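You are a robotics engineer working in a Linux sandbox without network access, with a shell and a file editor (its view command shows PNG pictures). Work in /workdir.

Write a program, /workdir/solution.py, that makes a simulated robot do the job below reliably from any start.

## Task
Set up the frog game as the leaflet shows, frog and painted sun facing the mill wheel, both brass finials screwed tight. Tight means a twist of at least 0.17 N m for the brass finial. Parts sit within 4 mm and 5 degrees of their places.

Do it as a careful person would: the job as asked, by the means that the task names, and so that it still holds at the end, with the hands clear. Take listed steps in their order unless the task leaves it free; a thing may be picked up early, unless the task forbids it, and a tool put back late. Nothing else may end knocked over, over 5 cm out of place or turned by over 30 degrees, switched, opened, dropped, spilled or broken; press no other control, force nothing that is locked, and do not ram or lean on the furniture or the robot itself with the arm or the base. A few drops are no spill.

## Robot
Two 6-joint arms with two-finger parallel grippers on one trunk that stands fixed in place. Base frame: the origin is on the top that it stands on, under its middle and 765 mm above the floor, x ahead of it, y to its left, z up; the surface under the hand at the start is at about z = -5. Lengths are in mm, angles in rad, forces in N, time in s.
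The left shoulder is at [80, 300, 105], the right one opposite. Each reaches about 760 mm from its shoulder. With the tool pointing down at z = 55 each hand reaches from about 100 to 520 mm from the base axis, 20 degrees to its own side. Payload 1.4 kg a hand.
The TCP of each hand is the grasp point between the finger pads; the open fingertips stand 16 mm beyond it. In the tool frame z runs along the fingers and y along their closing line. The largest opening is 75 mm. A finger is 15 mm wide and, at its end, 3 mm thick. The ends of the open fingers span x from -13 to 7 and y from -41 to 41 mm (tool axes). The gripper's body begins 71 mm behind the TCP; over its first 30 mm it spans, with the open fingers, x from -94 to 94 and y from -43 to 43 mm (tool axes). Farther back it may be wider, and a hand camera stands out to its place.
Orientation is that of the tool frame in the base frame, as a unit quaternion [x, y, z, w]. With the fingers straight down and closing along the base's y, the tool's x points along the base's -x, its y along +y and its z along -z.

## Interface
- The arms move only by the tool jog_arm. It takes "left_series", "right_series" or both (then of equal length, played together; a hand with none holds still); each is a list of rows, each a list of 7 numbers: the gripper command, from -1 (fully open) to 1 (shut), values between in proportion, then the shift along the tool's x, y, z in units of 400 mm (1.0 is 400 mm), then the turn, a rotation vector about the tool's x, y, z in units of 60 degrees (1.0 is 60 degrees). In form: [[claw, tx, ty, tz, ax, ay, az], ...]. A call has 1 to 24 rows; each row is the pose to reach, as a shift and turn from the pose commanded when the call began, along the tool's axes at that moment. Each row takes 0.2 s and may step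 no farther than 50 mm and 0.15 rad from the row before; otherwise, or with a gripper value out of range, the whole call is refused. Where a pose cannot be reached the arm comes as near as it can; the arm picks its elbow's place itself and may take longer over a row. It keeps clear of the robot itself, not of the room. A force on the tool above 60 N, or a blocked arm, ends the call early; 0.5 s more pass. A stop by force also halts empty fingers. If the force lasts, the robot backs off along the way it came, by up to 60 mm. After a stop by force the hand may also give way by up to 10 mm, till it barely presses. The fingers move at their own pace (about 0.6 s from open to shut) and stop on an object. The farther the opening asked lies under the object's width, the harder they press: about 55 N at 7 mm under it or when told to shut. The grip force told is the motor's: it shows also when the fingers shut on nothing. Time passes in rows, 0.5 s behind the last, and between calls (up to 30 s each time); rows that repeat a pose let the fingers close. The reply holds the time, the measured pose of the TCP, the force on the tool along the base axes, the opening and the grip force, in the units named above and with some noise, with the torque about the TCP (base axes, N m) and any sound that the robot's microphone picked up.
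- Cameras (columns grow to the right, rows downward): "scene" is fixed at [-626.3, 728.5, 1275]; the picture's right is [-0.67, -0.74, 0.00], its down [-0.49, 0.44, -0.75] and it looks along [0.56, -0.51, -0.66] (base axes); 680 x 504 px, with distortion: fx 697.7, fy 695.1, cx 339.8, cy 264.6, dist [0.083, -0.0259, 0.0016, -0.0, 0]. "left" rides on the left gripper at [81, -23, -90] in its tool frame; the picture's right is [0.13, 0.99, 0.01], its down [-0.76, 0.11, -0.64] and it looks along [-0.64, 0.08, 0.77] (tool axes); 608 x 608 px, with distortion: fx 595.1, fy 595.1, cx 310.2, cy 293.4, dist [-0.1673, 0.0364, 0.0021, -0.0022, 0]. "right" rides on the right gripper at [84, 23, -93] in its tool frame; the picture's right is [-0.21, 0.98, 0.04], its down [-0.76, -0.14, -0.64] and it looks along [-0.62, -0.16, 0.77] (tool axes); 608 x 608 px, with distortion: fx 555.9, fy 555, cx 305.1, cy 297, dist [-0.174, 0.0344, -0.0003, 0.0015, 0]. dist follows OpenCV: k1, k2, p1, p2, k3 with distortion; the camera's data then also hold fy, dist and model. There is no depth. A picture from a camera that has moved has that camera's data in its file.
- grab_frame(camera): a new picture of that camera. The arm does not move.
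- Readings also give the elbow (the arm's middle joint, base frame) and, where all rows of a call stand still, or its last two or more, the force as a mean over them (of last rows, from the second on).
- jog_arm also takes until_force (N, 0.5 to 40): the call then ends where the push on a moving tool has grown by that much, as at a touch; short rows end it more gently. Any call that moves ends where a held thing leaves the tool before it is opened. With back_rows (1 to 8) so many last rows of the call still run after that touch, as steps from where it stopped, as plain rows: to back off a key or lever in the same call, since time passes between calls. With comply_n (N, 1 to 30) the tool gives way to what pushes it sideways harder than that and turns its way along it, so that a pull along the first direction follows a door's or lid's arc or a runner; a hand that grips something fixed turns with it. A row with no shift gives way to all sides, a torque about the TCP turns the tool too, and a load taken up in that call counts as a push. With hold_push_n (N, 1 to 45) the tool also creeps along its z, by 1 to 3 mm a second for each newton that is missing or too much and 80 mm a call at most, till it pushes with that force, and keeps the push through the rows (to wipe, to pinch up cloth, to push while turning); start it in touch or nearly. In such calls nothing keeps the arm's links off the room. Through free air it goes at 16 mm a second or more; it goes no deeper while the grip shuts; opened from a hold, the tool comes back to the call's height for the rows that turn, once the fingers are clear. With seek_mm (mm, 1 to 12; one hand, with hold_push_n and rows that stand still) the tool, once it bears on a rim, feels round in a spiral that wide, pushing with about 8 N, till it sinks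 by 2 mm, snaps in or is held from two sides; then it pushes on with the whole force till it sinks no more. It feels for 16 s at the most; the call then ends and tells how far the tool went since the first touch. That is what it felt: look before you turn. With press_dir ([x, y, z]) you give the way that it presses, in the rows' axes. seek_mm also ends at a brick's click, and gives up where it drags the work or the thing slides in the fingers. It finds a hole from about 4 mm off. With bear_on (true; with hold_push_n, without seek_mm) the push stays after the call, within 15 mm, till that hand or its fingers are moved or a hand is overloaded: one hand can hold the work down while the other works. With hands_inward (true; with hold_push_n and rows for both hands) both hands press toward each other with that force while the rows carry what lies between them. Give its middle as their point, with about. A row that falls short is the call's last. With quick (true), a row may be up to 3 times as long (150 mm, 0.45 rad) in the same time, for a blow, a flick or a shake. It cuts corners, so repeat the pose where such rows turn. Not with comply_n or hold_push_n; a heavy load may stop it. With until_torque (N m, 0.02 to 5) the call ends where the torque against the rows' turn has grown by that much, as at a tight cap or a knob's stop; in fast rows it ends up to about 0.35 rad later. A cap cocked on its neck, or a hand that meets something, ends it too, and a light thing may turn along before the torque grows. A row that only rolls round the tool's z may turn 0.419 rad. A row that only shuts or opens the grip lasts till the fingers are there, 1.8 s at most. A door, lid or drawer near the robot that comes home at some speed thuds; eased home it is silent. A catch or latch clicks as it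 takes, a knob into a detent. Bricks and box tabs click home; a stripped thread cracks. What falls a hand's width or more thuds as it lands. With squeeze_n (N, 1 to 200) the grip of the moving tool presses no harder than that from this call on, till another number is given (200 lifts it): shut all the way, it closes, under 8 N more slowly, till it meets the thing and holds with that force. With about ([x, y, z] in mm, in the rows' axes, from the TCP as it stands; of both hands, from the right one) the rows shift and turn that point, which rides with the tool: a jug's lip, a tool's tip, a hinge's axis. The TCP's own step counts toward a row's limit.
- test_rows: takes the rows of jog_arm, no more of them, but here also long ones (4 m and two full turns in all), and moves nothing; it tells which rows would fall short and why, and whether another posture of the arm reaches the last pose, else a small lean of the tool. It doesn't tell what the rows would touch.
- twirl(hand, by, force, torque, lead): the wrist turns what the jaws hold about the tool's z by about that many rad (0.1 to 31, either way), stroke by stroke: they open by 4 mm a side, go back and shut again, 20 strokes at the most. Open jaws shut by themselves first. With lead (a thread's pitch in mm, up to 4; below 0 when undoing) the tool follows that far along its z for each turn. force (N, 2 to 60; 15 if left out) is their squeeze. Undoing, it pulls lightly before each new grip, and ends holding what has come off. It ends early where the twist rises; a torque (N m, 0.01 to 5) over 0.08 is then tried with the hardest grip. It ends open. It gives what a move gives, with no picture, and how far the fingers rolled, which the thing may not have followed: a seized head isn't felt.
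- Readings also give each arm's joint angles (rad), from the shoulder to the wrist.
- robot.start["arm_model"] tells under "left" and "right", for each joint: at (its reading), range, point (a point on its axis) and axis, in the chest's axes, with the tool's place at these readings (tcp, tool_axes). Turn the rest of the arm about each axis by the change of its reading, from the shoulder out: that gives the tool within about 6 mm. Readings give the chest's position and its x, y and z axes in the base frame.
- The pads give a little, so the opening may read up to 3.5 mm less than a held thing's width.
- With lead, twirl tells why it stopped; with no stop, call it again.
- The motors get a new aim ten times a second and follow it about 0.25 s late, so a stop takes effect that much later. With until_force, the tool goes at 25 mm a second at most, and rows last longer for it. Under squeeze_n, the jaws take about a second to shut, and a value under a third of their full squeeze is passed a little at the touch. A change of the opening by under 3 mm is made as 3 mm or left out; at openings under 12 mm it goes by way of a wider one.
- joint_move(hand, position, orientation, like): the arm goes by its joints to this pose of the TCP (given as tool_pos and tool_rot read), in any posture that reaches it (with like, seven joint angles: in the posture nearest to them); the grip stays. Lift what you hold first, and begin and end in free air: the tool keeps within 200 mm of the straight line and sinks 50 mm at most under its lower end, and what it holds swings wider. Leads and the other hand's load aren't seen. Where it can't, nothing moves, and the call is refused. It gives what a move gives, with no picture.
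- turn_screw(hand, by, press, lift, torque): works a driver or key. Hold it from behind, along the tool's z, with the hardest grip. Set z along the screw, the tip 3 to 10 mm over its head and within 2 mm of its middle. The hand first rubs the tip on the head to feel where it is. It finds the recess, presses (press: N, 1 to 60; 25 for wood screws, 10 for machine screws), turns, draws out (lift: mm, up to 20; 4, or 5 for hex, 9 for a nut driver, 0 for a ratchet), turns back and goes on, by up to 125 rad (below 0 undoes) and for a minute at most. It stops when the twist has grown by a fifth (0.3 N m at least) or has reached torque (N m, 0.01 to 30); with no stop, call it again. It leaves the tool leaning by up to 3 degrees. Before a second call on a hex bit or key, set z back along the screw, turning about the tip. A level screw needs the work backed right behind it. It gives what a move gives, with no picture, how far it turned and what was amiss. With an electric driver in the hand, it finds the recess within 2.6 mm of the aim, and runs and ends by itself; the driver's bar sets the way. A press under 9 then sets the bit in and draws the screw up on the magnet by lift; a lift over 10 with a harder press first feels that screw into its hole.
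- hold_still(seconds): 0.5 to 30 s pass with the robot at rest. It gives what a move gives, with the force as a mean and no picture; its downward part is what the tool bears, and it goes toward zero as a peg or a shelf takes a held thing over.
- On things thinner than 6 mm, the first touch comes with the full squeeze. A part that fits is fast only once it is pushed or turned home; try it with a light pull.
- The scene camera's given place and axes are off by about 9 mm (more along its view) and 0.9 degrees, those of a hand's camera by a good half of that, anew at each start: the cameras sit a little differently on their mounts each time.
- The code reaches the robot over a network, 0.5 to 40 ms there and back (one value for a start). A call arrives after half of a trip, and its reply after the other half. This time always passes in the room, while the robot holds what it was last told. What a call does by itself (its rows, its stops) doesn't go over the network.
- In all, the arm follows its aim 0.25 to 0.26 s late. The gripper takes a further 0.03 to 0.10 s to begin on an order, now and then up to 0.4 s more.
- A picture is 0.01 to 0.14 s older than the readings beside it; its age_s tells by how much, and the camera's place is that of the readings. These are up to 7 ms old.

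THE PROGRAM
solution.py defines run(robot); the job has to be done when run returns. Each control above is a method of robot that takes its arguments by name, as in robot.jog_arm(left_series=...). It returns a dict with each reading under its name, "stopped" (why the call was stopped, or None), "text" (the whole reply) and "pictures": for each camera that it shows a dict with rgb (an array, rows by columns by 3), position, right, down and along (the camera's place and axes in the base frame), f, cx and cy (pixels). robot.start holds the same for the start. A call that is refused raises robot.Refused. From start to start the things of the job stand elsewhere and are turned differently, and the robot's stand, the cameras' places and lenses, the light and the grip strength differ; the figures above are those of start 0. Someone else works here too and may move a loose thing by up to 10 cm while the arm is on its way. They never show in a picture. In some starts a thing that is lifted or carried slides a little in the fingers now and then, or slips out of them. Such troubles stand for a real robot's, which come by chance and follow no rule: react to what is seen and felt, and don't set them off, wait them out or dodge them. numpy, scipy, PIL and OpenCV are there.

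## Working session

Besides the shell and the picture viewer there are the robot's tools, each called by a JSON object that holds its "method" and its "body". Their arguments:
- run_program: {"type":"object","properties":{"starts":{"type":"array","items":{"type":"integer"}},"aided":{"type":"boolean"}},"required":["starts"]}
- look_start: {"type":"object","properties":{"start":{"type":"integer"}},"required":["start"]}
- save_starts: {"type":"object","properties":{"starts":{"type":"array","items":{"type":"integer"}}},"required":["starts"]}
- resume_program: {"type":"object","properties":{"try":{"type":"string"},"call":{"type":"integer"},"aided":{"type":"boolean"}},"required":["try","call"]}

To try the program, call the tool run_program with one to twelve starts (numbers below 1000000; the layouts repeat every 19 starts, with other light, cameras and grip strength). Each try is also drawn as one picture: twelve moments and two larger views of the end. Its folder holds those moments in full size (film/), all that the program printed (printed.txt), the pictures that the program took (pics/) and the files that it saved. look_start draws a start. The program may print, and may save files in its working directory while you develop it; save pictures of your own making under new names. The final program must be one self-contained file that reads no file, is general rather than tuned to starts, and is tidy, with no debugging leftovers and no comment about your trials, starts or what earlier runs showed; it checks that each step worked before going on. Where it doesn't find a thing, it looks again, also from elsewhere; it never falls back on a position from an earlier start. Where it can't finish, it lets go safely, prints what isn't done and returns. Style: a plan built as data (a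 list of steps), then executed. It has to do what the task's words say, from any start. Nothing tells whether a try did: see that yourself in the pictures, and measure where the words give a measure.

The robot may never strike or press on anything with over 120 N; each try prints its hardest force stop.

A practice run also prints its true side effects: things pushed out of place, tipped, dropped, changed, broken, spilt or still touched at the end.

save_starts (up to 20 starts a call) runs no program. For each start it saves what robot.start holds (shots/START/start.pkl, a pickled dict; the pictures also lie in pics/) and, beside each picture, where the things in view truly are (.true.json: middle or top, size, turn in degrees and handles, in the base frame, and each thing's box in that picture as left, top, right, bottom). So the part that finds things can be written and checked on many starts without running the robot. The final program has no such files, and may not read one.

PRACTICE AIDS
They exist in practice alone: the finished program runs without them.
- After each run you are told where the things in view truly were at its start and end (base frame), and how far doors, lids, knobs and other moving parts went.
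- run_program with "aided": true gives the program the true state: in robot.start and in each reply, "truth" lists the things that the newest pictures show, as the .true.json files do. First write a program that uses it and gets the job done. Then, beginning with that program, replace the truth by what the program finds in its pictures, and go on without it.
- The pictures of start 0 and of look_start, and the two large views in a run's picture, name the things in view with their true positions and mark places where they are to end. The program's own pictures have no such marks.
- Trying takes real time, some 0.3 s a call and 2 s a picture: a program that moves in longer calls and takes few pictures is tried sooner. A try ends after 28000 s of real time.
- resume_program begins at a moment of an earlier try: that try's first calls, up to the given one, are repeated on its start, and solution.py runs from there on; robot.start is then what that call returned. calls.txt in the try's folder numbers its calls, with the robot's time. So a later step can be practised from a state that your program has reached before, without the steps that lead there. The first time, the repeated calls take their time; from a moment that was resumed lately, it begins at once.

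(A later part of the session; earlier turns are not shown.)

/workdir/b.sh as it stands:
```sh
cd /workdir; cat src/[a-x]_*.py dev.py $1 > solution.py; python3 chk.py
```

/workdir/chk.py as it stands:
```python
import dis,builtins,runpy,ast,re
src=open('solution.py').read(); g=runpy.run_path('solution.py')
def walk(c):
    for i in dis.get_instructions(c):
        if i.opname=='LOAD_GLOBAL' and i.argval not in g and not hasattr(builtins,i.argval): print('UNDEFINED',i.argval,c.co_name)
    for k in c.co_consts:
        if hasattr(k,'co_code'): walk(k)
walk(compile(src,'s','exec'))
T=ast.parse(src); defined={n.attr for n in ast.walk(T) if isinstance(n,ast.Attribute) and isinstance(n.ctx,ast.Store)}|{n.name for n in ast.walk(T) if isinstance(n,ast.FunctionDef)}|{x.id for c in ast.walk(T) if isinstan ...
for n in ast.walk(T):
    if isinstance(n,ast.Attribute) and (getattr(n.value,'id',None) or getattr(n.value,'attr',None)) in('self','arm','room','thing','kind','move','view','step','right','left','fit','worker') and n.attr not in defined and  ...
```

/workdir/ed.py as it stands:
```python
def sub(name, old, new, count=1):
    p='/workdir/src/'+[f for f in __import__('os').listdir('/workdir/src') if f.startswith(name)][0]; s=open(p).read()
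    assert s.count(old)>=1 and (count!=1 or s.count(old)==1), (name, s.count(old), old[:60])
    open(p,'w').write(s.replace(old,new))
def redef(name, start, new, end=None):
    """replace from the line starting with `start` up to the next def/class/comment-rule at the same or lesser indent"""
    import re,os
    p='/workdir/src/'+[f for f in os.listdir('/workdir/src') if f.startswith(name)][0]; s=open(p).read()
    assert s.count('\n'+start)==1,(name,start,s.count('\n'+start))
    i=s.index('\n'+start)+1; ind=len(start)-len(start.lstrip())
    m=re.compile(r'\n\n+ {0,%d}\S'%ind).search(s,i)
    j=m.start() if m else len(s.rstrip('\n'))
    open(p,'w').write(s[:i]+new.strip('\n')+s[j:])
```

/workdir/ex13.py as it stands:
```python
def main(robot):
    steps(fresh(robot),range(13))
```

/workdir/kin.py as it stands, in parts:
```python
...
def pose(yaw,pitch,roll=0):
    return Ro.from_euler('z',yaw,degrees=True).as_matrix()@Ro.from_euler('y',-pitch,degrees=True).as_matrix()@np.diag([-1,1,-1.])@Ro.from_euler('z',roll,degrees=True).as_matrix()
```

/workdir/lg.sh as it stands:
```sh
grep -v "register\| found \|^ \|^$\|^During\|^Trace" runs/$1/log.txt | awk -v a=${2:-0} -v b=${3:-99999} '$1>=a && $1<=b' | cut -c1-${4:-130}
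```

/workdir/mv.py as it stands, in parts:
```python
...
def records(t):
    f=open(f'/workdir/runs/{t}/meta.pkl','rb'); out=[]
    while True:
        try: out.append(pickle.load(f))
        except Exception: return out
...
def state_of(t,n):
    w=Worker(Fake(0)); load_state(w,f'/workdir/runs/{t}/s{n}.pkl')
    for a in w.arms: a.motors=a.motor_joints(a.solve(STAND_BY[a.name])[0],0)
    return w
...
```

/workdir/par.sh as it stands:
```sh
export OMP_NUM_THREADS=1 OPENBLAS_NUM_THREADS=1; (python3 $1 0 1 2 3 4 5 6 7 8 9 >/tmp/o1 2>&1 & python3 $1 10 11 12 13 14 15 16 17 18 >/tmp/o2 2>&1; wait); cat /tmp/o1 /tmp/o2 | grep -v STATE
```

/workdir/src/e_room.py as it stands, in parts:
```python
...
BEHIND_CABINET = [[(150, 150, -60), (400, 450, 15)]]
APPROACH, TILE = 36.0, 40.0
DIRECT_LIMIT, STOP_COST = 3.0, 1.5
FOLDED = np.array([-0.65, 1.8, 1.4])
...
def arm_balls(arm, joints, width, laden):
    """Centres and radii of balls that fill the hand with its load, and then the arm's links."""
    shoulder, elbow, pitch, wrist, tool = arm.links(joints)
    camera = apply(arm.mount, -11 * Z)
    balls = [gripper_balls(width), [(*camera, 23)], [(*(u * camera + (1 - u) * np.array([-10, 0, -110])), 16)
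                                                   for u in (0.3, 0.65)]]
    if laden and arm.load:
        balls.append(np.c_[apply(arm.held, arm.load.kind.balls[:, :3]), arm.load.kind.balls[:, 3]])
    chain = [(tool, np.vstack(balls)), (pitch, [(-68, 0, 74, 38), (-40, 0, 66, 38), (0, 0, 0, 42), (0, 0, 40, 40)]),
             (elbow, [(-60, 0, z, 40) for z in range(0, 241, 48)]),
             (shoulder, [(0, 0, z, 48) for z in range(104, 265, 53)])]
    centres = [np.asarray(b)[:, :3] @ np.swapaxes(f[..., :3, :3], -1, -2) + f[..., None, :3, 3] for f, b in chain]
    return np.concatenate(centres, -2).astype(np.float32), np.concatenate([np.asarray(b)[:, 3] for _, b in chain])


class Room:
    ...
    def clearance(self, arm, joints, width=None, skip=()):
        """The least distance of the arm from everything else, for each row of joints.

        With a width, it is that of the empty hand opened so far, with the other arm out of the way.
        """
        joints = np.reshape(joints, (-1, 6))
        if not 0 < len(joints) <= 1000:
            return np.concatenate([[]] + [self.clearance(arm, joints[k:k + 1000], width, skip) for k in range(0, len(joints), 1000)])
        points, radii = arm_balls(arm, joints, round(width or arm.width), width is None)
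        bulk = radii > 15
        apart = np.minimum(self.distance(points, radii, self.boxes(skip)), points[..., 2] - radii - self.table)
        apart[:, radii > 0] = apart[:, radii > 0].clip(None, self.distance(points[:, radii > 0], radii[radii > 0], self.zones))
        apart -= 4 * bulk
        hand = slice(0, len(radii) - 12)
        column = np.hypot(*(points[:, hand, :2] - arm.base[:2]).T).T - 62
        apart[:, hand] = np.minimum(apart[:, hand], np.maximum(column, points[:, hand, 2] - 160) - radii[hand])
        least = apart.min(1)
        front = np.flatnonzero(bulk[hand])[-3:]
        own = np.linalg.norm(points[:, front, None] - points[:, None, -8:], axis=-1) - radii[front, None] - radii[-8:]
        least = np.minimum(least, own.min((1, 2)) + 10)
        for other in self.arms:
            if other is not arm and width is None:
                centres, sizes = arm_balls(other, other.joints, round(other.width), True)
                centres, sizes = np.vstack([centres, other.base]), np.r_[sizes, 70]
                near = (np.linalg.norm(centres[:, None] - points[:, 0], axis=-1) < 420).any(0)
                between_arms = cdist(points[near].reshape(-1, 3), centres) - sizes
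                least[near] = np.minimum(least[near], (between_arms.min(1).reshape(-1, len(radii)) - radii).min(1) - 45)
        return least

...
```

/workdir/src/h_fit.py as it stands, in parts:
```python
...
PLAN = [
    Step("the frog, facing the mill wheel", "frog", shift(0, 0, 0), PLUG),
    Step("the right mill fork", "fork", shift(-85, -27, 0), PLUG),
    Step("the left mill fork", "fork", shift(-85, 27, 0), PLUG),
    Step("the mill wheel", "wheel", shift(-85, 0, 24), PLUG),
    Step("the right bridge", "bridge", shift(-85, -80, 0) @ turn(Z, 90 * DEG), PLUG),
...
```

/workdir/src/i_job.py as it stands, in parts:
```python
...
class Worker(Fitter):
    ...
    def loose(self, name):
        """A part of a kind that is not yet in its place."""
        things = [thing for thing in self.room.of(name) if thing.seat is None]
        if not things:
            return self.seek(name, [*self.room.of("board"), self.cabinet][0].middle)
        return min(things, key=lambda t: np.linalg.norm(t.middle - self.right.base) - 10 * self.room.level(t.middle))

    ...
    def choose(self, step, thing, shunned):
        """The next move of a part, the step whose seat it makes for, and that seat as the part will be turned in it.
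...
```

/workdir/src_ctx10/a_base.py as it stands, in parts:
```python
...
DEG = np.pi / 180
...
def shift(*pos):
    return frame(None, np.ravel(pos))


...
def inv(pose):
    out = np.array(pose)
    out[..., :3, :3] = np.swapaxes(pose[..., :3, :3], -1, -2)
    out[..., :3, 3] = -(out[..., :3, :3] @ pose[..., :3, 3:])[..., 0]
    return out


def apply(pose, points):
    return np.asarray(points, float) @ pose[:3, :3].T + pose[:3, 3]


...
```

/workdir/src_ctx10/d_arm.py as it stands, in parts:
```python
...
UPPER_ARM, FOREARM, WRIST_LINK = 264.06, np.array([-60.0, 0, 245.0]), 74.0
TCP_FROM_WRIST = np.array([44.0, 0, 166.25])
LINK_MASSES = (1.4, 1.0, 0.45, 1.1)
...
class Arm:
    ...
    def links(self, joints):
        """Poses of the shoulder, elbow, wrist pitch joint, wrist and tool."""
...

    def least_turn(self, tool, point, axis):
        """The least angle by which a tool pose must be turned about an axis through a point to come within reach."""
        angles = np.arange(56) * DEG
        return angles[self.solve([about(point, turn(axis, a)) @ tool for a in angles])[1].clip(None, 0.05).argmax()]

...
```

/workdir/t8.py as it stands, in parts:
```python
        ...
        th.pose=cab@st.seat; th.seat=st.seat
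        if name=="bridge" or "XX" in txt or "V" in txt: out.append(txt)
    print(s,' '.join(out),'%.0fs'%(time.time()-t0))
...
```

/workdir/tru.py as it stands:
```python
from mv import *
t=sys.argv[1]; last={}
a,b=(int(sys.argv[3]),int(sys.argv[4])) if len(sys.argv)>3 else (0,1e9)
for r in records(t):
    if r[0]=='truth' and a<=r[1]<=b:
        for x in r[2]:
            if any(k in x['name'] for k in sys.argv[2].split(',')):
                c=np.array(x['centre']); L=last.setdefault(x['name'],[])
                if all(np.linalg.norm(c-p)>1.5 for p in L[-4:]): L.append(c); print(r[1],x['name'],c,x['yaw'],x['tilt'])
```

View /workdir/v/a.png

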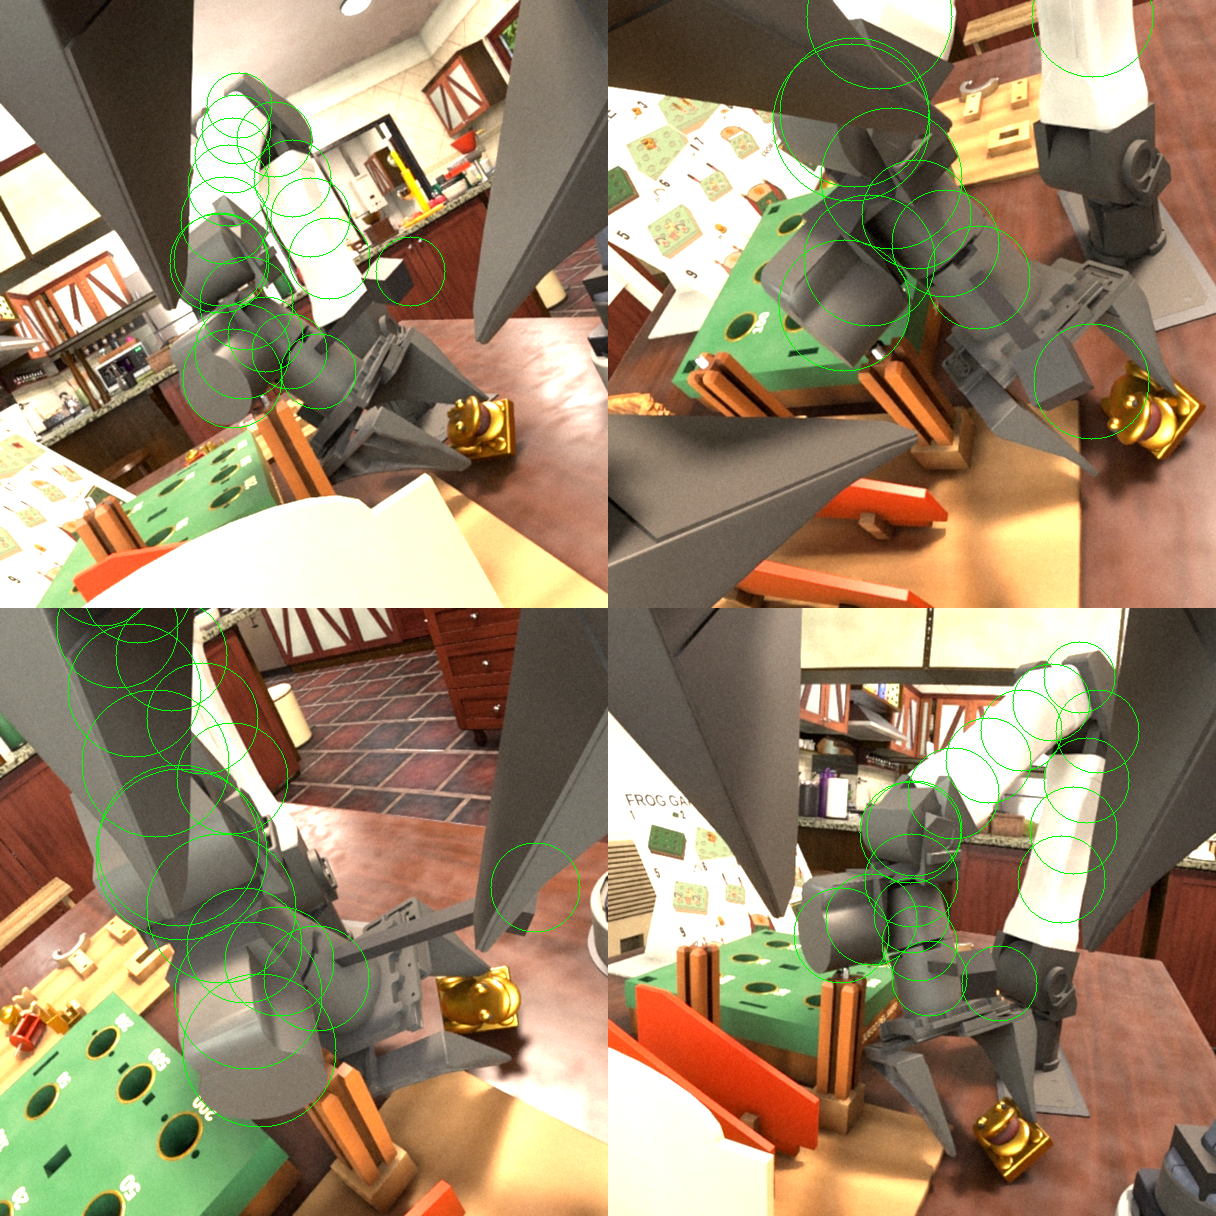

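```bash
cd /workdir; python3 - <<'E'
from ed import *
sub('e_','(pitch, [(-68, 0, 74, 38), (-40, 0, 66, 38), (0, 0, 0, 42), (0, 0, 40, 40)])','(pitch, [(-68, 0, 74, 40), (-62, 0, 52, 37), (0, 0, 0, 42), (0, 0, 40, 40)])')
sub('e_','hand = slice(0, len(radii) - 12)','hand = slice(0, len(radii) - LINK_BALLS)')
sub('e_','APPROACH, TILE = 36.0, 40.0\n','APPROACH, TILE, LINK_BALLS = 36.0, 40.0, 14\n')
sub('e_','''        least = np.minimum(least, own.min((1, 2)) + 10)
''','''        least = np.min([least, own.min((1, 2)) + 10, arm.camera_room(joints)], 0)
''')
sub('d_','''    def least_turn(self''','''    def camera_room(self, joints):
        """How much nearer the robot would let the hand's camera come to the arm's foot and upper arm."""
        shoulder, *_, tool = self.links(joints - self.offset)
        camera = tool @ self.told_mount @ shift(CAMERA_MIDDLE)
        foot, upper = ((inv(link) @ camera)[..., :3, 3] for link in (self.stand, shoulder))
        return np.minimum(np.linalg.norm(foot - foot[..., 2:].clip(None, 0) * Z, axis=-1) - 95,
                          np.linalg.norm(upper - upper[..., 2:].clip(0, UPPER_ARM) * Z, axis=-1) - 80)

    def least_turn(self''')
sub('d_','TCP_FROM_WRIST = np.array([44.0, 0, 166.25])','TCP_FROM_WRIST, CAMERA_MIDDLE = np.array([44.0, 0, 166.25]), -11.0 * Z')
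sub('e_','apply(arm.mount, -11 * Z)','apply(arm.mount, CAMERA_MIDDLE)')
E
sed -i 's/if name=="bridge" or "XX" in txt or "V" in txt/if "XX" in txt or "V" in txt or hop>1 or "p" in txt[4:]/' t8.py; sh par.sh t8.py; cat > t75.py <<'E'
from mv import *
for t,n in (('050_start61',529),('050_start71',486),('051_start80',None),('051_start90',None)):
    if n is None: n=int([l for l in open(f'runs/{t}/log.txt') if '## step 4' in l][0].split()[0])
    w=state_of(t,n); room=w.room; R=w.right; cab=w.cabinet.pose; txt=''
    for st in PLAN[4:6]:
        th=w.loose('bridge'); txt+=' |'
        try:
            for hop in range(6):
                m,aim,_=w.choose(st,th,[]); txt+="V"*(aim is not st)
                a=np.arccos(-(th.pose@m.grip)[2,2])/DEG; b=np.arccos(-(m.pose@m.grip)[2,2])/DEG
                txt+='[%d %.0f/%.0f %s%.1f]'%(m.width,a,b,'p%.1f '%m.pick.cost if m.pick.cost else '',m.cost); th.pose=m.pose
                if m.goal is not None and aim is st: break
        except Trouble as e: txt+='XX'
        th.pose=cab@st.seat; th.seat=st.seat
    print(t,txt)
E
python3 t75.py
```

```text
0 n29 n23 7s
1 fro525:[44 20/20 p1.2 2.0] n29 n17 7s
2 pan545:[6 35/55 p1.2 5.5]x0 g9 n19 n15 6s
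3 n29 n31 11s
4 bri371:V[11 0/0 4.8]V[58 30/60 1.7][16 10/10 1.0] n30 n31 14s
5 pan561:[6 55/60 p1.2 4.4]x0 g4 n29 n19 6s
6 whe490:[31 38/36 p1.2 2.6] n29 n27 8s
7 n23 n17 7s
8 whe521:[31 22/20 p1.2 1.9] bri365:[58 29/70 p1.2 4.2] pan547:[6 30/50 p1.2 5.5]x0 g8 n23 n17 6s
9 whe603:[36 31/33 p1.2 4.9][31 7/20 0.6] bri423:[58 30/60 p1.8 4.0] n25 n25 7s
433
10 fro228:[44 2/0 p1.2 2.2] bri394:V[58 30/60 2.2][16 10/10 0.8] n31 n25 7s
11 whe528:[31 14/22 p0.5 2.0] n29 n21 6s
12 fro557:[44 20/20 p1.2 4.1][44 10/10 0.6] n25 n25 6s
13 n26 n27 6s
14 fro186:[55 42/20 p1.2 14.6][44 49/30 p2.8 4.0] bri421:V[11 0/0 5.0]V[58 30/60 2.0][16 10/10 0.9] n31 n31 13s
15 n27 n29 6s
16 whe537:[31 16/22 p1.2 3.2] n25 n17 4s
17 bri351:[58 33/70 p1.2 3.9] pan542:[6 25/43 p1.2 4.7]x0 g6 n29 n27 7s
18 whe490:[31 11/20 p0.5 2.5] bri350:[58 30/60 p1.8 4.1] n23 n21 7s
269
050_start61  |V[11 0/0 4.8]V[58 30/60 1.7][16 10/10 1.0] |[16 10/10 0.7]
050_start71  |V[11 1/0 5.0]V[58 30/60 2.0][16 10/10 0.8] |[11 13/0 5.2][58 30/60 2.0]
051_start80  |V[11 1/0 4.9]V[58 30/60 1.7][16 10/10 1.0] |[16 11/10 0.7]
051_start90  |V[11 0/0 5.0]V[58 30/60 2.0][16 10/10 0.8] |[11 12/0 5.1][58 30/60 2.0]
```

```bash
cd /workdir; python3 tru.py 051_start76 wheel 0 420; python3 tru.py 051_start85 wheel 0 420; python3 tru.py 051_start87 bridge 0 380; grep "## step" runs/051_start8[57]/log.txt | cut -d: -f2 | tr '\n' ' '; sh lg.sh 051_start85 390 430 | head -5; sh lg.sh 051_start87 345 380 | head -5;  sh lg.sh 051_start76 366 400 | head -5; sh lg.sh 051_start92 415 500 | grep -v "lift\|weight" | head -16
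```

```text
7 mill wheel [ 505. -529.   20.] -81.0 0
190 mill wheel [ 502. -530.   20.] -81.0 11
355 mill wheel [ 480. -442.   20.] -48.0 142
410 mill wheel [  47. -586.   11.] 127.0 146
7 mill wheel [ 541. -644.    6.] -94.0 124
394 mill wheel [  90. -574.    7.] -105.0 56
6 arched bridge [ 161. -589.   15.] 88.0 0
6 arched bridge [ 307. -439.    7.] -91.0 90
208 arched bridge [ 316. -495.    7.] -88.0 90
196 ## step 0 frog 270 ## step 1 fork 315 ## step 2 fork 364 ## step 3 wheel 465 ## step 4 bridge 151 ## step 0 frog 199 ## step 1 fork 243 ## step 2 fork 292 ## step 3 wheel 340 ## step 4 bridge 442 ## step 5 bridge 489 ## step 6 post 401  examine wheel 0.25 876.37 (14.96 0.11) 1.15
401 LOST the wheel is not where it was
420 survey 8 1302 [42.0 0.0 0.0 0.0]
429  examine wheel 0.66 856.04 (0.99 0.06) 3.02
429  move 17 0.56 0 the mill wheel
352  examine bridge 0.24 678.64 (10.33 0.05) 1.51
352 LOST the bridge is not where it was
374 survey 8 1385 [43.0 0.0 0.0 0.0]
366  examine wheel 0.09 859.36 (6.04 0.12) 2.56
366 LOST the wheel is not where it was
384 survey 7 1408 [45.0 0.0 0.0 0.0]
392  examine wheel 0.69 847.99 (0.52 0.03) 1.18
392  move None 3.43 0 the mill wheel
419  examine bridge 0.77 822.46 (0.87 0.00) 2.01
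419  move 1 2.60 0 the left bridge
423  take bridge 11 0.81 257.50 [-0.3 0.1 0.3]
425   shut 11.90 [1.7 -0.8 -1.4]
427 ## held
428 ! stopped in row 13 (right hand): the held thing left the tool; the commanded pose is now th []
428 AGAIN the bridge has slipped out of the fingers
428 LOST the bridge has slipped out of the fingers
446 survey 6 1709 [43.0 1.0 0.0 0.0]
454  examine bridge 0.77 610.47 (0.12 0.01) 2.67
454  move None 4.59 0 the left bridge
458  take bridge 11 0.82 207.79 [0.2 1.4 -0.2]
460   shut 10.10 [0.1 -1.1 -1.0]
466   set down [-0.5 -1.0 0.5]
476  examine bridge 0.77 808.03 (1.76 0.03) 2.41
476  move 1 1.56 0 the left bridge
```

```bash
cd /workdir; cat > t76.py <<'E'
from mv import *
import os
for t in sorted(os.listdir('runs')):
    if t[:3]>='039' and os.path.exists(f'runs/{t}/meta.pkl'):
        L=open(f'runs/{t}/log.txt').read().split('\n'); ev=[]; cur=None
        for l in L:
            p=l.split()
            if len(p)>2 and p[1]=='take': cur=p[2]
            if cur=='wheel' and len(p)>1 and p[1] in('shut','set','lowered'): ev.append((int(p[0]),p[1]))
        last=None
        for r in records(t):
            if r[0]=='truth':
                for x in r[2]:
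                    if 'wheel' in x['name']:
                        c=np.array(x['centre'])
                        if c[2]<40 and (last is None or np.linalg.norm(c-last)>4): ev.append((r[1],'(%d,%d,%d)'%tuple(c))); last=c
        records.cache_clear(); ev.sort()
        if len([e for e in ev if e[1][0]=='('])>1: print(t[:3],int(t[9:])%19,' '.join('%d%s'%e for e in ev if e[1]!='lowered')[:230])
E
python3 t76.py
```

```text
043 7 6(505,-570,21) 499(499,-573,21) 536shut 542set 547(139,-567,12) 557shut 658set 663(147,-568,12) 698shut
043 9 7(539,-645,6) 345shut 363shut 369set 374(149,-566,7) 385shut
043 16 7(537,-530,15) 340shut 346set 351(109,-575,6) 362shut
047 1 6(345,-660,25) 342(1260,-1204,-744)
047 15 7(470,-636,16) 280(472,-624,17) 348shut
048 1 324(347,-657,25) 347(252,-974,-715) 349(734,-1178,-744)
049 1 324(347,-657,25) 343shut 350set 356(-28,-568,16) 444shut
050 1 6(345,-660,25) 285shut 290set 297(109,-588,16) 368shut
050 7 6(505,-570,21) 271(497,-571,21) 320shut 326set 331(138,-572,12) 342shut
051 0 7(505,-529,20) 355(480,-442,20) 399shut 405set 410(47,-586,11) 420shut
051 9 7(541,-644,6) 382shut 389set 394(90,-574,7) 434shut
051 14 6(280,-620,23) 416shut 424(302,-558,24) 451shut
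```

```bash
cd /workdir; python3 - <<'E'
from mv import *
t='051_start76'; last=None
for r in records(t):
    if r[0]=='truth' and 150<r[1]<400:
        x=[(x['name'][:6],[int(c) for c in x['centre']],x['yaw'],x['tilt']) for x in r[2] if 'wheel' in x['name'] or 'frog board' in x['name']]
        if len(x)>1 and x!=last: print(r[1],x); last=x
E
sh lg.sh 051_start76 165 345 | grep "move\|take\|shut\|lift\|set"
```

```text
151 [('mill w', [505, -529, 20], -81.0, 0), ('frog b', [357, -474, 11], -88.0, 0)]
190 [('mill w', [502, -530, 20], -81.0, 11), ('frog b', [357, -474, 11], -88.0, 0)]
355 [('mill w', [480, -442, 20], -48.0, 142), ('frog b', [357, -474, 11], -88.0, 0)]
175  move None 2.53 0 the frog, facing the mill wheel
178  take frog 44 0.68 460.00 [-1.2 0.6 0.6]
180   shut 45.50 [0.7 0.1 -0.4]
181   lift 0 [0.0 -0.0 -5.0]
185   set down [0.1 3.1 2.0]
196  move 0 0.64 0 the frog, facing the mill wheel
200  take frog 44 0.64 440.13 [0.5 1.0 -1.2]
202   shut 45.50 [1.4 -0.1 -1.4]
203   lift 0 [-0.9 4.0 -3.9]
249  move 1 0.51 0 the right mill fork
252  take fork 16 0.74 115.64 [-0.1 -0.4 0.4]
254   shut 15.10 [0.0 0.5 -0.7]
255   lift 0 [-0.6 0.3 -1.5]
290  move 1 0.49 0 the left mill fork
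295  take fork 12 0.82 163.88 [-0.3 -0.1 0.1]
297   shut 11.30 [0.5 0.1 -0.4]
298   lift 0 [-0.8 0.5 -1.9]
```

```bash
cd /workdir; sh b.sh ex13.py; cat > t77.py <<'E'
from mv import *
import os
n=0
for t in sorted(os.listdir('runs')):
    if t[:3]>='030' and os.path.exists(f'runs/{t}/meta.pkl'):
        last=None; ev=[]; m=0
        for r in records(t):
            if r[0]=='truth':
                m=r[1]
                for x in r[2]:
                    if 'cabinet' in x['name']:
                        c=np.array(x['centre'])
                        if last is None or np.linalg.norm(c-last)>4: ev.append((r[1],'(%d,%d) %d'%(c[0],c[1],x['yaw']))); last=c
        records.cache_clear(); n+=m>250
        if len(ev)>1: print(t,int(t[9:])%19,ev)
print(n)
E
python3 t77.py
```

```text
ATTR? min 1339
ATTR? min 985
ATTR? clip 1340
038_start10 10 [(609, '(405,-252) -94'), (893, '(401,-215) -97')]
039_start27 8 [(7, '(448,-241) -89'), (162, '(368,-231) -89')]
043_start28 9 [(7, '(440,-316) -93'), (148, '(437,-286) -93')]
047_start39 1 [(6, '(439,-249) -98'), (342, '(441,-245) -97'), (425, '(462,-168) -114')]
047_start48 10 [(7, '(404,-251) -94'), (672, '(405,-216) -89'), (701, '(369,-114) -77'), (720, '(396,-120) -68')]
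047_start53 15 [(7, '(449,-294) -86'), (880, '(464,-292) -85')]
56
```

{"method": "run_program", "body": {"starts": [80,90,76,85,92,81,87,88,93], "aided": true}}

```text
start 80: the program ran to its end; ended at 2612 s after 1314 calls; force stops 0; side effects: none; picture: runs/053_start80/film.png
truly, at the start (base frame, mm): frog game cabinet middle [377.0, -324.0, 31.0], turned -98.0 degrees; grooved post middle [222.0, -103.0, 79.0], turned -90.0 degrees; side fence middle [290.0, 18.0, 65.0], turned -90.0 degrees; mill fork middle [257.0, -498.0, 34.0], turned 171.0 degrees; arched bridge middle [52.0, -636.0, 25.0], turned -123.0 degrees; grooved post middle [362.0, -102.0, 79.0], turned 90.0 degrees; side fence middle [291.0, -42.0, 65.0], turned -90.0 degrees; mill fork middle [267.0, -561.0, 35.0], turned -108.0 degrees; arched bridge middle [272.0, -598.0, 17.0], turned 21.0 degrees; sun panel middle [290.0, 78.0, 78.0], turned -180.0 degrees; mill wheel middle [392.0, -625.0, 25.0], turned -133.0 degrees; brass frog middle [175.0, -441.0, 34.0], turned 10.0 degrees; brass finial middle [457.0, -543.0, 16.0], turned 114.0 degrees; brass finial middle [374.0, -709.0, 25.0], turned 55.0 degrees; crown capper middle [422.0, 381.0, 185.0], turned -8.0 degrees; frog board middle [253.0, -589.0, 17.0], turned -98.0 degrees
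truly, at the end (base frame, mm): frog game cabinet middle [377.0, -324.0, 31.0], turned -98.0 degrees; grooved post middle [468.0, -464.0, 103.0], turned 171.0 degrees; side fence middle [415.0, -203.0, 104.0], turned -98.0 degrees; mill fork middle [289.0, -339.0, 73.0], turned -98.0 degrees; arched bridge middle [304.0, -233.0, 75.0], turned 82.0 degrees; grooved post middle [504.0, -216.0, 103.0], turned 82.0 degrees; side fence middle [380.0, -451.0, 104.0], turned -98.0 degrees; mill fork middle [297.0, -285.0, 73.0], turned -98.0 degrees; arched bridge middle [282.0, -391.0, 75.0], turned -98.0 degrees; sun panel middle [485.0, -340.0, 125.0], turned -98.0 degrees; mill wheel middle [294.0, -312.0, 86.0], turned 82.0 degrees; brass frog middle [374.0, -324.0, 82.0], turned -99.0 degrees; brass finial middle [504.0, -216.0, 178.0], turned 82.0 degrees; brass finial middle [468.0, -464.0, 178.0], turned 114.0 degrees; capper bell middle [420.0, 367.0, 265.0], slid to -0.0 (shut 0.0, open 20.0); crown capper middle [422.0, 381.0, 185.0], turned -8.0 degrees
truly, parts that move: capper bell slides from 0 (shut) to 20 (open) mm: -0 at the start, -0 to -0 on the way, -0 at the end; capper lever turns from -80 (shut) to 20 (open) degrees: -80 at the start, -80 to -80 on the way, -80 at the end
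review []

start 90: the program ran to its end; ended at 1410 s after 677 calls; force stops 0; side effects: none; picture: runs/053_start90/film.png
truly, at the start (base frame, mm): frog game cabinet middle [357.0, -353.0, 30.0], turned -102.0 degrees; grooved post middle [247.0, -134.0, 77.0], turned 163.0 degrees; side fence middle [341.0, -32.0, 63.0], turned -102.0 degrees; mill fork middle [243.0, -522.0, 34.0], turned -102.0 degrees; arched bridge middle [15.0, -672.0, 12.0], turned -35.0 degrees; grooved post middle [384.0, -164.0, 77.0], turned 164.0 degrees; side fence middle [328.0, -90.0, 63.0], turned -102.0 degrees; mill fork middle [254.0, -563.0, 33.0], turned 67.0 degrees; arched bridge middle [148.0, -713.0, 16.0], turned 145.0 degrees; sun panel middle [354.0, 27.0, 76.0], turned -12.0 degrees; mill wheel middle [280.0, -620.0, 23.0], turned -154.0 degrees; brass frog middle [-7.0, -485.0, 20.0], turned 167.0 degrees; brass finial middle [381.0, -557.0, 24.0], turned -134.0 degrees; brass finial middle [275.0, -690.0, 24.0], turned -53.0 degrees; crown capper middle [456.0, 348.0, 184.0], turned -12.0 degrees; capper bell middle [452.0, 333.0, 264.0], slid to -0.0 (shut 0.0, open 20.0)
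truly, at the end (base frame, mm): frog game cabinet middle [357.0, -353.0, 30.0], turned -102.0 degrees; grooved post middle [247.0, -134.0, 77.0], turned 163.0 degrees; side fence middle [341.0, -32.0, 63.0], turned -102.0 degrees; mill fork middle [269.0, -361.0, 72.0], turned -103.0 degrees; arched bridge middle [15.0, -672.0, 12.0], turned -35.0 degrees; grooved post middle [384.0, -164.0, 77.0], turned 164.0 degrees; side fence middle [328.0, -90.0, 63.0], turned -102.0 degrees; mill fork middle [280.0, -308.0, 72.0], turned 78.0 degrees; arched bridge middle [103.0, -113.0, 7.0], turned -63.0 degrees; sun panel middle [354.0, 27.0, 76.0], turned -12.0 degrees; mill wheel middle [274.0, -335.0, 84.0], turned -102.0 degrees; brass frog middle [355.0, -352.0, 80.0], turned -103.0 degrees; brass finial middle [381.0, -557.0, 24.0], turned -134.0 degrees; brass finial middle [275.0, -690.0, 24.0], turned -53.0 degrees; capper bell middle [452.0, 333.0, 264.0], slid to -0.0 (shut 0.0, open 20.0); crown capper middle [456.0, 348.0, 184.0], turned -12.0 degrees
truly, parts that move: capper bell slides from 0 (shut) to 20 (open) mm: -0 at the start, -0 to -0 on the way, -0 at the end
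FAILED 4 the right arm finds no way

start 76: the program ran to its end; ended at 2694 s after 1358 calls; force stops 0; side effects: none; picture: runs/053_start76/film.png
truly, at the start (base frame, mm): frog game cabinet middle [431.0, -191.0, 26.0], turned -88.0 degrees; grooved post middle [227.0, -6.0, 73.0], turned 90.0 degrees; side fence middle [289.0, 118.0, 59.0], turned -86.0 degrees; mill fork middle [364.0, -384.0, 30.0], turned -88.0 degrees; arched bridge middle [199.0, -595.0, 9.0], turned -136.0 degrees; grooved post middle [367.0, 3.0, 73.0], turned 94.0 degrees; side fence middle [293.0, 58.0, 59.0], turned -86.0 degrees; mill fork middle [358.0, -420.0, 29.0], turned 8.0 degrees; arched bridge middle [337.0, -570.0, 12.0], turned 53.0 degrees; sun panel middle [295.0, 172.0, 70.0], turned -171.0 degrees; mill wheel middle [505.0, -529.0, 20.0], turned -81.0 degrees; brass frog middle [258.0, -418.0, 38.0], turned 92.0 degrees; brass finial middle [513.0, -435.0, 20.0], turned 106.0 degrees; brass finial middle [231.0, -364.0, 20.0], turned 125.0 degrees; unsealed sauce bottle middle [528.0, 358.0, 102.0], turned 55.0 degrees; frog board middle [357.0, -474.0, 11.0], turned -88.0 degrees
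truly, at the end (base frame, mm): frog game cabinet middle [432.0, -191.0, 26.0], turned -88.0 degrees; grooved post middle [547.0, -311.0, 97.0], turned 2.0 degrees; side fence middle [447.0, -65.0, 98.0], turned -87.0 degrees; mill fork middle [348.0, -222.0, 68.0], turned 92.0 degrees; arched bridge middle [350.0, -275.0, 69.0], turned 93.0 degrees; grooved post middle [536.0, -61.0, 97.0], turned 91.0 degrees; side fence middle [458.0, -315.0, 98.0], turned -88.0 degrees; mill fork middle [346.0, -168.0, 68.0], turned 92.0 degrees; arched bridge middle [344.0, -115.0, 69.0], turned 93.0 degrees; sun panel middle [541.0, -187.0, 119.0], turned -88.0 degrees; mill wheel middle [347.0, -194.0, 81.0], turned 93.0 degrees; brass frog middle [429.0, -191.0, 76.0], turned -88.0 degrees; brass finial middle [536.0, -61.0, 173.0], turned 131.0 degrees; brass finial middle [547.0, -311.0, 173.0], turned -142.0 degrees; frog board middle [357.0, -474.0, 11.0], turned -88.0 degrees
truly, parts that move: capper bell slides from 0 (shut) to 20 (open) mm: -0 at the start, -0 to -0 on the way, -0 at the end
review []

start 85: the program ran to its end; ended at 2757 s after 1426 calls; force stops 0; side effects: none; picture: runs/053_start85/film.png
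truly, at the start (base frame, mm): frog game cabinet middle [440.0, -316.0, 22.0], turned -93.0 degrees; grooved post middle [297.0, -83.0, 69.0], turned 86.0 degrees; side fence middle [374.0, 32.0, 55.0], turned -94.0 degrees; mill fork middle [357.0, -503.0, 26.0], turned -93.0 degrees; arched bridge middle [207.0, -724.0, 15.0], turned 170.0 degrees; grooved post middle [437.0, -92.0, 69.0], turned 86.0 degrees; side fence middle [370.0, -28.0, 55.0], turned -93.0 degrees; mill fork middle [326.0, -566.0, 25.0], turned -103.0 degrees; arched bridge middle [327.0, -615.0, 8.0], turned 135.0 degrees; sun panel middle [378.0, 92.0, 68.0], turned 176.0 degrees; mill wheel middle [541.0, -644.0, 6.0], turned -94.0 degrees; brass frog middle [241.0, -418.0, 20.0], turned 122.0 degrees; brass finial middle [503.0, -500.0, 16.0], turned 80.0 degrees; brass finial middle [456.0, -587.0, 16.0], turned -157.0 degrees; crown capper middle [416.0, 391.0, 176.0], turned -3.0 degrees; capper bell middle [416.0, 376.0, 256.0], slid to -0.0 (shut 0.0, open 20.0)
truly, at the end (base frame, mm): frog game cabinet middle [441.0, -316.0, 22.0], turned -92.0 degrees; grooved post middle [545.0, -446.0, 93.0], turned 87.0 degrees; side fence middle [466.0, -192.0, 94.0], turned -92.0 degrees; mill fork middle [355.0, -339.0, 64.0], turned -92.0 degrees; arched bridge middle [359.0, -232.0, 65.0], turned -92.0 degrees; grooved post middle [556.0, -196.0, 93.0], turned 88.0 degrees; side fence middle [456.0, -442.0, 94.0], turned -93.0 degrees; mill fork middle [357.0, -285.0, 64.0], turned -93.0 degrees; arched bridge middle [352.0, -392.0, 65.0], turned 88.0 degrees; sun panel middle [551.0, -321.0, 115.0], turned -92.0 degrees; mill wheel middle [356.0, -313.0, 76.0], turned 87.0 degrees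; brass frog middle [437.0, -316.0, 72.0], turned -93.0 degrees; brass finial middle [545.0, -446.0, 169.0], turned 31.0 degrees; brass finial middle [556.0, -196.0, 169.0], turned -167.0 degrees; capper bell middle [416.0, 376.0, 256.0], slid to -0.0 (shut 0.0, open 20.0); crown capper middle [416.0, 391.0, 176.0], turned -3.0 degrees
truly, parts that move: capper bell slides from 0 (shut) to 20 (open) mm: -0 at the start, -0 to -0 on the way, -0 at the end
review []

start 92: the program ran to its end; ended at 2868 s after 1496 calls; force stops 0; side effects: none; picture: runs/053_start92/film.png
truly, at the start (base frame, mm): frog game cabinet middle [445.0, -173.0, 21.0], turned -86.0 degrees; grooved post middle [316.0, 16.0, 69.0], turned 5.0 degrees; side fence middle [366.0, 145.0, 55.0], turned -81.0 degrees; mill fork middle [393.0, -386.0, 25.0], turned -87.0 degrees; arched bridge middle [199.0, -556.0, 3.0], turned -166.0 degrees; grooved post middle [454.0, 37.0, 69.0], turned -77.0 degrees; side fence middle [375.0, 86.0, 55.0], turned -81.0 degrees; mill fork middle [396.0, -446.0, 25.0], turned 93.0 degrees; arched bridge middle [344.0, -394.0, 7.0], turned -80.0 degrees; sun panel middle [358.0, 205.0, 68.0], turned -171.0 degrees; mill wheel middle [534.0, -531.0, 15.0], turned 113.0 degrees; brass frog middle [225.0, -385.0, 33.0], turned -158.0 degrees; brass finial middle [566.0, -454.0, 11.0], turned -5.0 degrees; brass finial middle [455.0, -430.0, 15.0], turned -24.0 degrees; unsealed sauce bottle middle [514.0, 344.0, 97.0], turned 21.0 degrees; fence board middle [371.0, 116.0, 10.0], turned -81.0 degrees
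truly, at the end (base frame, mm): frog game cabinet middle [445.0, -173.0, 21.0], turned -86.0 degrees; grooved post middle [563.0, -290.0, 93.0], turned 3.0 degrees; side fence middle [458.0, -47.0, 94.0], turned -86.0 degrees; mill fork middle [362.0, -205.0, 63.0], turned -86.0 degrees; arched bridge middle [355.0, -98.0, 65.0], turned 94.0 degrees; grooved post middle [547.0, -41.0, 93.0], turned -87.0 degrees; side fence middle [474.0, -296.0, 94.0], turned -86.0 degrees; mill fork middle [359.0, -151.0, 63.0], turned 94.0 degrees; arched bridge middle [366.0, -258.0, 65.0], turned 94.0 degrees; sun panel middle [555.0, -165.0, 115.0], turned -86.0 degrees; mill wheel middle [361.0, -177.0, 76.0], turned 94.0 degrees; brass frog middle [442.0, -173.0, 72.0], turned -86.0 degrees; brass finial middle [547.0, -41.0, 168.0], turned 33.0 degrees; brass finial middle [563.0, -290.0, 168.0], turned -51.0 degrees; crown capper middle [374.0, 509.0, 175.0], turned 3.0 degrees; frog board middle [387.0, -476.0, 7.0], turned -87.0 degrees
truly, parts that move: capper bell slides from 0 (shut) to 20 (open) mm: -0 at the start, -0 to -0 on the way, -0 at the end
review ['the left post']

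start 81: the program ran to its end; ended at 2657 s after 1371 calls; force stops 0; side effects: none; picture: runs/053_start81/film.png
truly, at the start (base frame, mm): frog game cabinet middle [441.0, -208.0, 29.0], turned -92.0 degrees; grooved post middle [265.0, 7.0, 77.0], turned 87.0 degrees; side fence middle [340.0, 124.0, 63.0], turned -93.0 degrees; mill fork middle [359.0, -395.0, 33.0], turned -92.0 degrees; arched bridge middle [136.0, -536.0, 23.0], turned -110.0 degrees; grooved post middle [405.0, 1.0, 77.0], turned -88.0 degrees; side fence middle [337.0, 64.0, 63.0], turned -93.0 degrees; mill fork middle [357.0, -455.0, 33.0], turned -92.0 degrees; arched bridge middle [314.0, -601.0, 15.0], turned -153.0 degrees; sun panel middle [343.0, 184.0, 76.0], turned 177.0 degrees; mill wheel middle [455.0, -513.0, 23.0], turned 138.0 degrees; brass frog middle [309.0, -403.0, 41.0], turned 174.0 degrees; brass finial middle [188.0, -378.0, 23.0], turned -100.0 degrees; brass finial middle [413.0, -382.0, 23.0], turned -24.0 degrees; unsealed sauce bottle middle [589.0, 276.0, 105.0], turned 25.0 degrees; frog board middle [346.0, -484.0, 15.0], turned -92.0 degrees
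truly, at the end (base frame, mm): frog game cabinet middle [441.0, -207.0, 29.0], turned -92.0 degrees; grooved post middle [547.0, -336.0, 101.0], turned -2.0 degrees; side fence middle [466.0, -83.0, 102.0], turned -92.0 degrees; mill fork middle [355.0, -231.0, 71.0], turned -92.0 degrees; arched bridge middle [354.0, -284.0, 73.0], turned -92.0 degrees; grooved post middle [555.0, -86.0, 101.0], turned -93.0 degrees; side fence middle [457.0, -333.0, 102.0], turned -92.0 degrees; mill fork middle [357.0, -177.0, 71.0], turned -92.0 degrees; arched bridge middle [359.0, -125.0, 73.0], turned 88.0 degrees; sun panel middle [551.0, -211.0, 123.0], turned -92.0 degrees; mill wheel middle [356.0, -202.0, 84.0], turned 88.0 degrees; brass frog middle [438.0, -207.0, 80.0], turned -92.0 degrees; brass finial middle [547.0, -336.0, 176.0], turned 11.0 degrees; brass finial middle [555.0, -86.0, 176.0], turned -77.0 degrees; crown capper middle [410.0, 499.0, 183.0], turned -2.0 degrees; frog board middle [346.0, -485.0, 15.0], turned -92.0 degrees
truly, parts that move: capper bell slides from 0 (shut) to 20 (open) mm: -0 at the start, -0 to -0 on the way, -0 at the end
review []

start 87: the program ran to its end; ended at 864 s after 415 calls; force stops 0; side effects: none; picture: runs/053_start87/film.png
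truly, at the start (base frame, mm): frog game cabinet middle [424.0, -223.0, 21.0], turned -90.0 degrees; grooved post middle [263.0, -29.0, 69.0], turned 9.0 degrees; side fence middle [324.0, 95.0, 55.0], turned -86.0 degrees; mill fork middle [360.0, -429.0, 25.0], turned -88.0 degrees; arched bridge middle [161.0, -589.0, 15.0], turned 88.0 degrees; grooved post middle [403.0, -20.0, 69.0], turned 90.0 degrees; side fence middle [328.0, 35.0, 55.0], turned -86.0 degrees; mill fork middle [362.0, -511.0, 24.0], turned -7.0 degrees; arched bridge middle [307.0, -439.0, 7.0], turned -91.0 degrees; sun panel middle [331.0, 147.0, 65.0], turned 178.0 degrees; mill wheel middle [485.0, -604.0, 15.0], turned -96.0 degrees; brass frog middle [356.0, -573.0, 33.0], turned -106.0 degrees; brass finial middle [502.0, -424.0, 15.0], turned -60.0 degrees; brass finial middle [225.0, -403.0, 15.0], turned -132.0 degrees; unsealed sauce bottle middle [554.0, 317.0, 97.0], turned -55.0 degrees; crown capper middle [378.0, 482.0, 175.0], turned 0.0 degrees
truly, at the end (base frame, mm): frog game cabinet middle [424.0, -223.0, 21.0], turned -90.0 degrees; grooved post middle [263.0, -29.0, 69.0], turned 9.0 degrees; side fence middle [324.0, 95.0, 55.0], turned -86.0 degrees; mill fork middle [341.0, -389.0, 4.0], turned 91.0 degrees; arched bridge middle [161.0, -589.0, 15.0], turned 88.0 degrees; grooved post middle [403.0, -20.0, 69.0], turned 90.0 degrees; side fence middle [328.0, 35.0, 55.0], turned -86.0 degrees; mill fork middle [362.0, -511.0, 24.0], turned -7.0 degrees; arched bridge middle [307.0, -439.0, 7.0], turned -91.0 degrees; sun panel middle [331.0, 147.0, 65.0], turned 178.0 degrees; mill wheel middle [482.0, -603.0, 15.0], turned -96.0 degrees; brass frog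 middle [421.0, -222.0, 72.0], turned -90.0 degrees; brass finial middle [502.0, -424.0, 15.0], turned -60.0 degrees; brass finial middle [225.0, -403.0, 15.0], turned -132.0 degrees; frog board middle [352.0, -519.0, 7.0], turned -89.0 degrees; unsealed sauce bottle middle [554.0, 317.0, 97.0], turned -55.0 degrees
truly, parts that move: capper bell slides from 0 (shut) to 20 (open) mm: -0 at the start, -0 to -0 on the way, -0 at the end
FAILED 1 the fork can't be gripped where it is

start 88: the program ran to its end; ended at 2541 s after 1248 calls; force stops 0; side effects: none; picture: runs/053_start88/film.png
truly, at the start (base frame, mm): frog game cabinet middle [440.0, -259.0, 26.0], turned -86.0 degrees; grooved post middle [250.0, -71.0, 74.0], turned 95.0 degrees; side fence middle [309.0, 54.0, 60.0], turned -85.0 degrees; mill fork middle [359.0, -475.0, 29.0], turned 84.0 degrees; arched bridge middle [260.0, -692.0, 20.0], turned -148.0 degrees; grooved post middle [389.0, -60.0, 74.0], turned 96.0 degrees; side fence middle [314.0, -6.0, 60.0], turned -85.0 degrees; mill fork middle [385.0, -494.0, 29.0], turned -91.0 degrees; arched bridge middle [362.0, -623.0, 29.0], turned -164.0 degrees; sun panel middle [305.0, 114.0, 73.0], turned 5.0 degrees; mill wheel middle [255.0, -399.0, 11.0], turned -112.0 degrees; brass frog middle [507.0, -641.0, 38.0], turned 98.0 degrees; brass finial middle [436.0, -485.0, 20.0], turned 54.0 degrees; brass finial middle [531.0, -473.0, 20.0], turned -120.0 degrees; unsealed sauce bottle middle [504.0, 283.0, 103.0], turned 15.0 degrees; frog board middle [373.0, -544.0, 12.0], turned -86.0 degrees
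truly, at the end (base frame, mm): frog game cabinet middle [440.0, -259.0, 26.0], turned -86.0 degrees; grooved post middle [558.0, -377.0, 98.0], turned 3.0 degrees; side fence middle [453.0, -133.0, 99.0], turned -86.0 degrees; mill fork middle [357.0, -291.0, 68.0], turned 94.0 degrees; arched bridge middle [350.0, -185.0, 70.0], turned 94.0 degrees; grooved post middle [542.0, -127.0, 98.0], turned 93.0 degrees; side fence middle [469.0, -382.0, 99.0], turned -86.0 degrees; mill fork middle [353.0, -237.0, 68.0], turned -86.0 degrees; arched bridge middle [360.0, -344.0, 70.0], turned 94.0 degrees; sun panel middle [550.0, -252.0, 120.0], turned -86.0 degrees; mill wheel middle [354.0, -263.0, 81.0], turned 94.0 degrees; brass frog middle [437.0, -259.0, 77.0], turned -87.0 degrees; brass finial middle [558.0, -377.0, 174.0], turned 35.0 degrees; brass finial middle [542.0, -127.0, 174.0], turned -144.0 degrees; crown capper middle [340.0, 441.0, 180.0], turned 4.0 degrees; frog board middle [373.0, -544.0, 12.0], turned -86.0 degrees
truly, parts that move: capper bell slides from 0 (shut) to 20 (open) mm: -0 at the start, -0 to -0 on the way, -0 at the end
review []

start 93: the program ran to its end; ended at 4728 s after 2273 calls; force stops 0; side effects: none; picture: runs/053_start93/film.png
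truly, at the start (base frame, mm): frog game cabinet middle [427.0, -287.0, 26.0], turned -93.0 degrees; grooved post middle [275.0, -32.0, 73.0], turned -12.0 degrees; side fence middle [369.0, 71.0, 59.0], turned -102.0 degrees; mill fork middle [349.0, -467.0, 30.0], turned -103.0 degrees; arched bridge middle [152.0, -640.0, 9.0], turned -117.0 degrees; grooved post middle [412.0, -62.0, 73.0], turned 78.0 degrees; side fence middle [356.0, 12.0, 59.0], turned -102.0 degrees; mill fork middle [335.0, -504.0, 29.0], turned -74.0 degrees; arched bridge middle [483.0, -533.0, 12.0], turned -154.0 degrees; sun panel middle [382.0, 129.0, 72.0], turned -12.0 degrees; mill wheel middle [417.0, -649.0, 20.0], turned -164.0 degrees; brass frog middle [225.0, -431.0, 37.0], turned 175.0 degrees; brass finial middle [422.0, -486.0, 20.0], turned -129.0 degrees; brass finial middle [377.0, -545.0, 20.0], turned 16.0 degrees; crown capper middle [426.0, 425.0, 180.0], turned -4.0 degrees; capper bell middle [425.0, 410.0, 260.0], slid to -0.0 (shut 0.0, open 20.0)
truly, at the end (base frame, mm): frog game cabinet middle [436.0, -287.0, 26.0], turned -92.0 degrees; grooved post middle [541.0, -416.0, 97.0], turned -92.0 degrees; side fence middle [461.0, -162.0, 98.0], turned -92.0 degrees; mill fork middle [350.0, -311.0, 68.0], turned -92.0 degrees; arched bridge middle [348.0, -364.0, 69.0], turned 88.0 degrees; grooved post middle [550.0, -166.0, 97.0], turned -3.0 degrees; side fence middle [452.0, -412.0, 98.0], turned -92.0 degrees; mill fork middle [352.0, -257.0, 68.0], turned -92.0 degrees; arched bridge middle [353.0, -203.0, 69.0], turned 88.0 degrees; sun panel middle [545.0, -292.0, 119.0], turned -92.0 degrees; mill wheel middle [351.0, -283.0, 81.0], turned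 -92.0 degrees; brass frog middle [433.0, -287.0, 76.0], turned -92.0 degrees; brass finial middle [550.0, -166.0, 173.0], turned -169.0 degrees; brass finial middle [541.0, -416.0, 173.0], turned 1.0 degrees; capper bell middle [425.0, 410.0, 260.0], slid to -0.0 (shut 0.0, open 20.0); crown capper middle [426.0, 425.0, 180.0], turned -4.0 degrees
truly, parts that move: capper bell slides from 0 (shut) to 20 (open) mm: -0 at the start, -0 to -0 on the way, -0 at the end; capper lever turns from -80 (shut) to 20 (open) degrees: -80 at the start, -80 to -80 on the way, -80 at the end
review []
```

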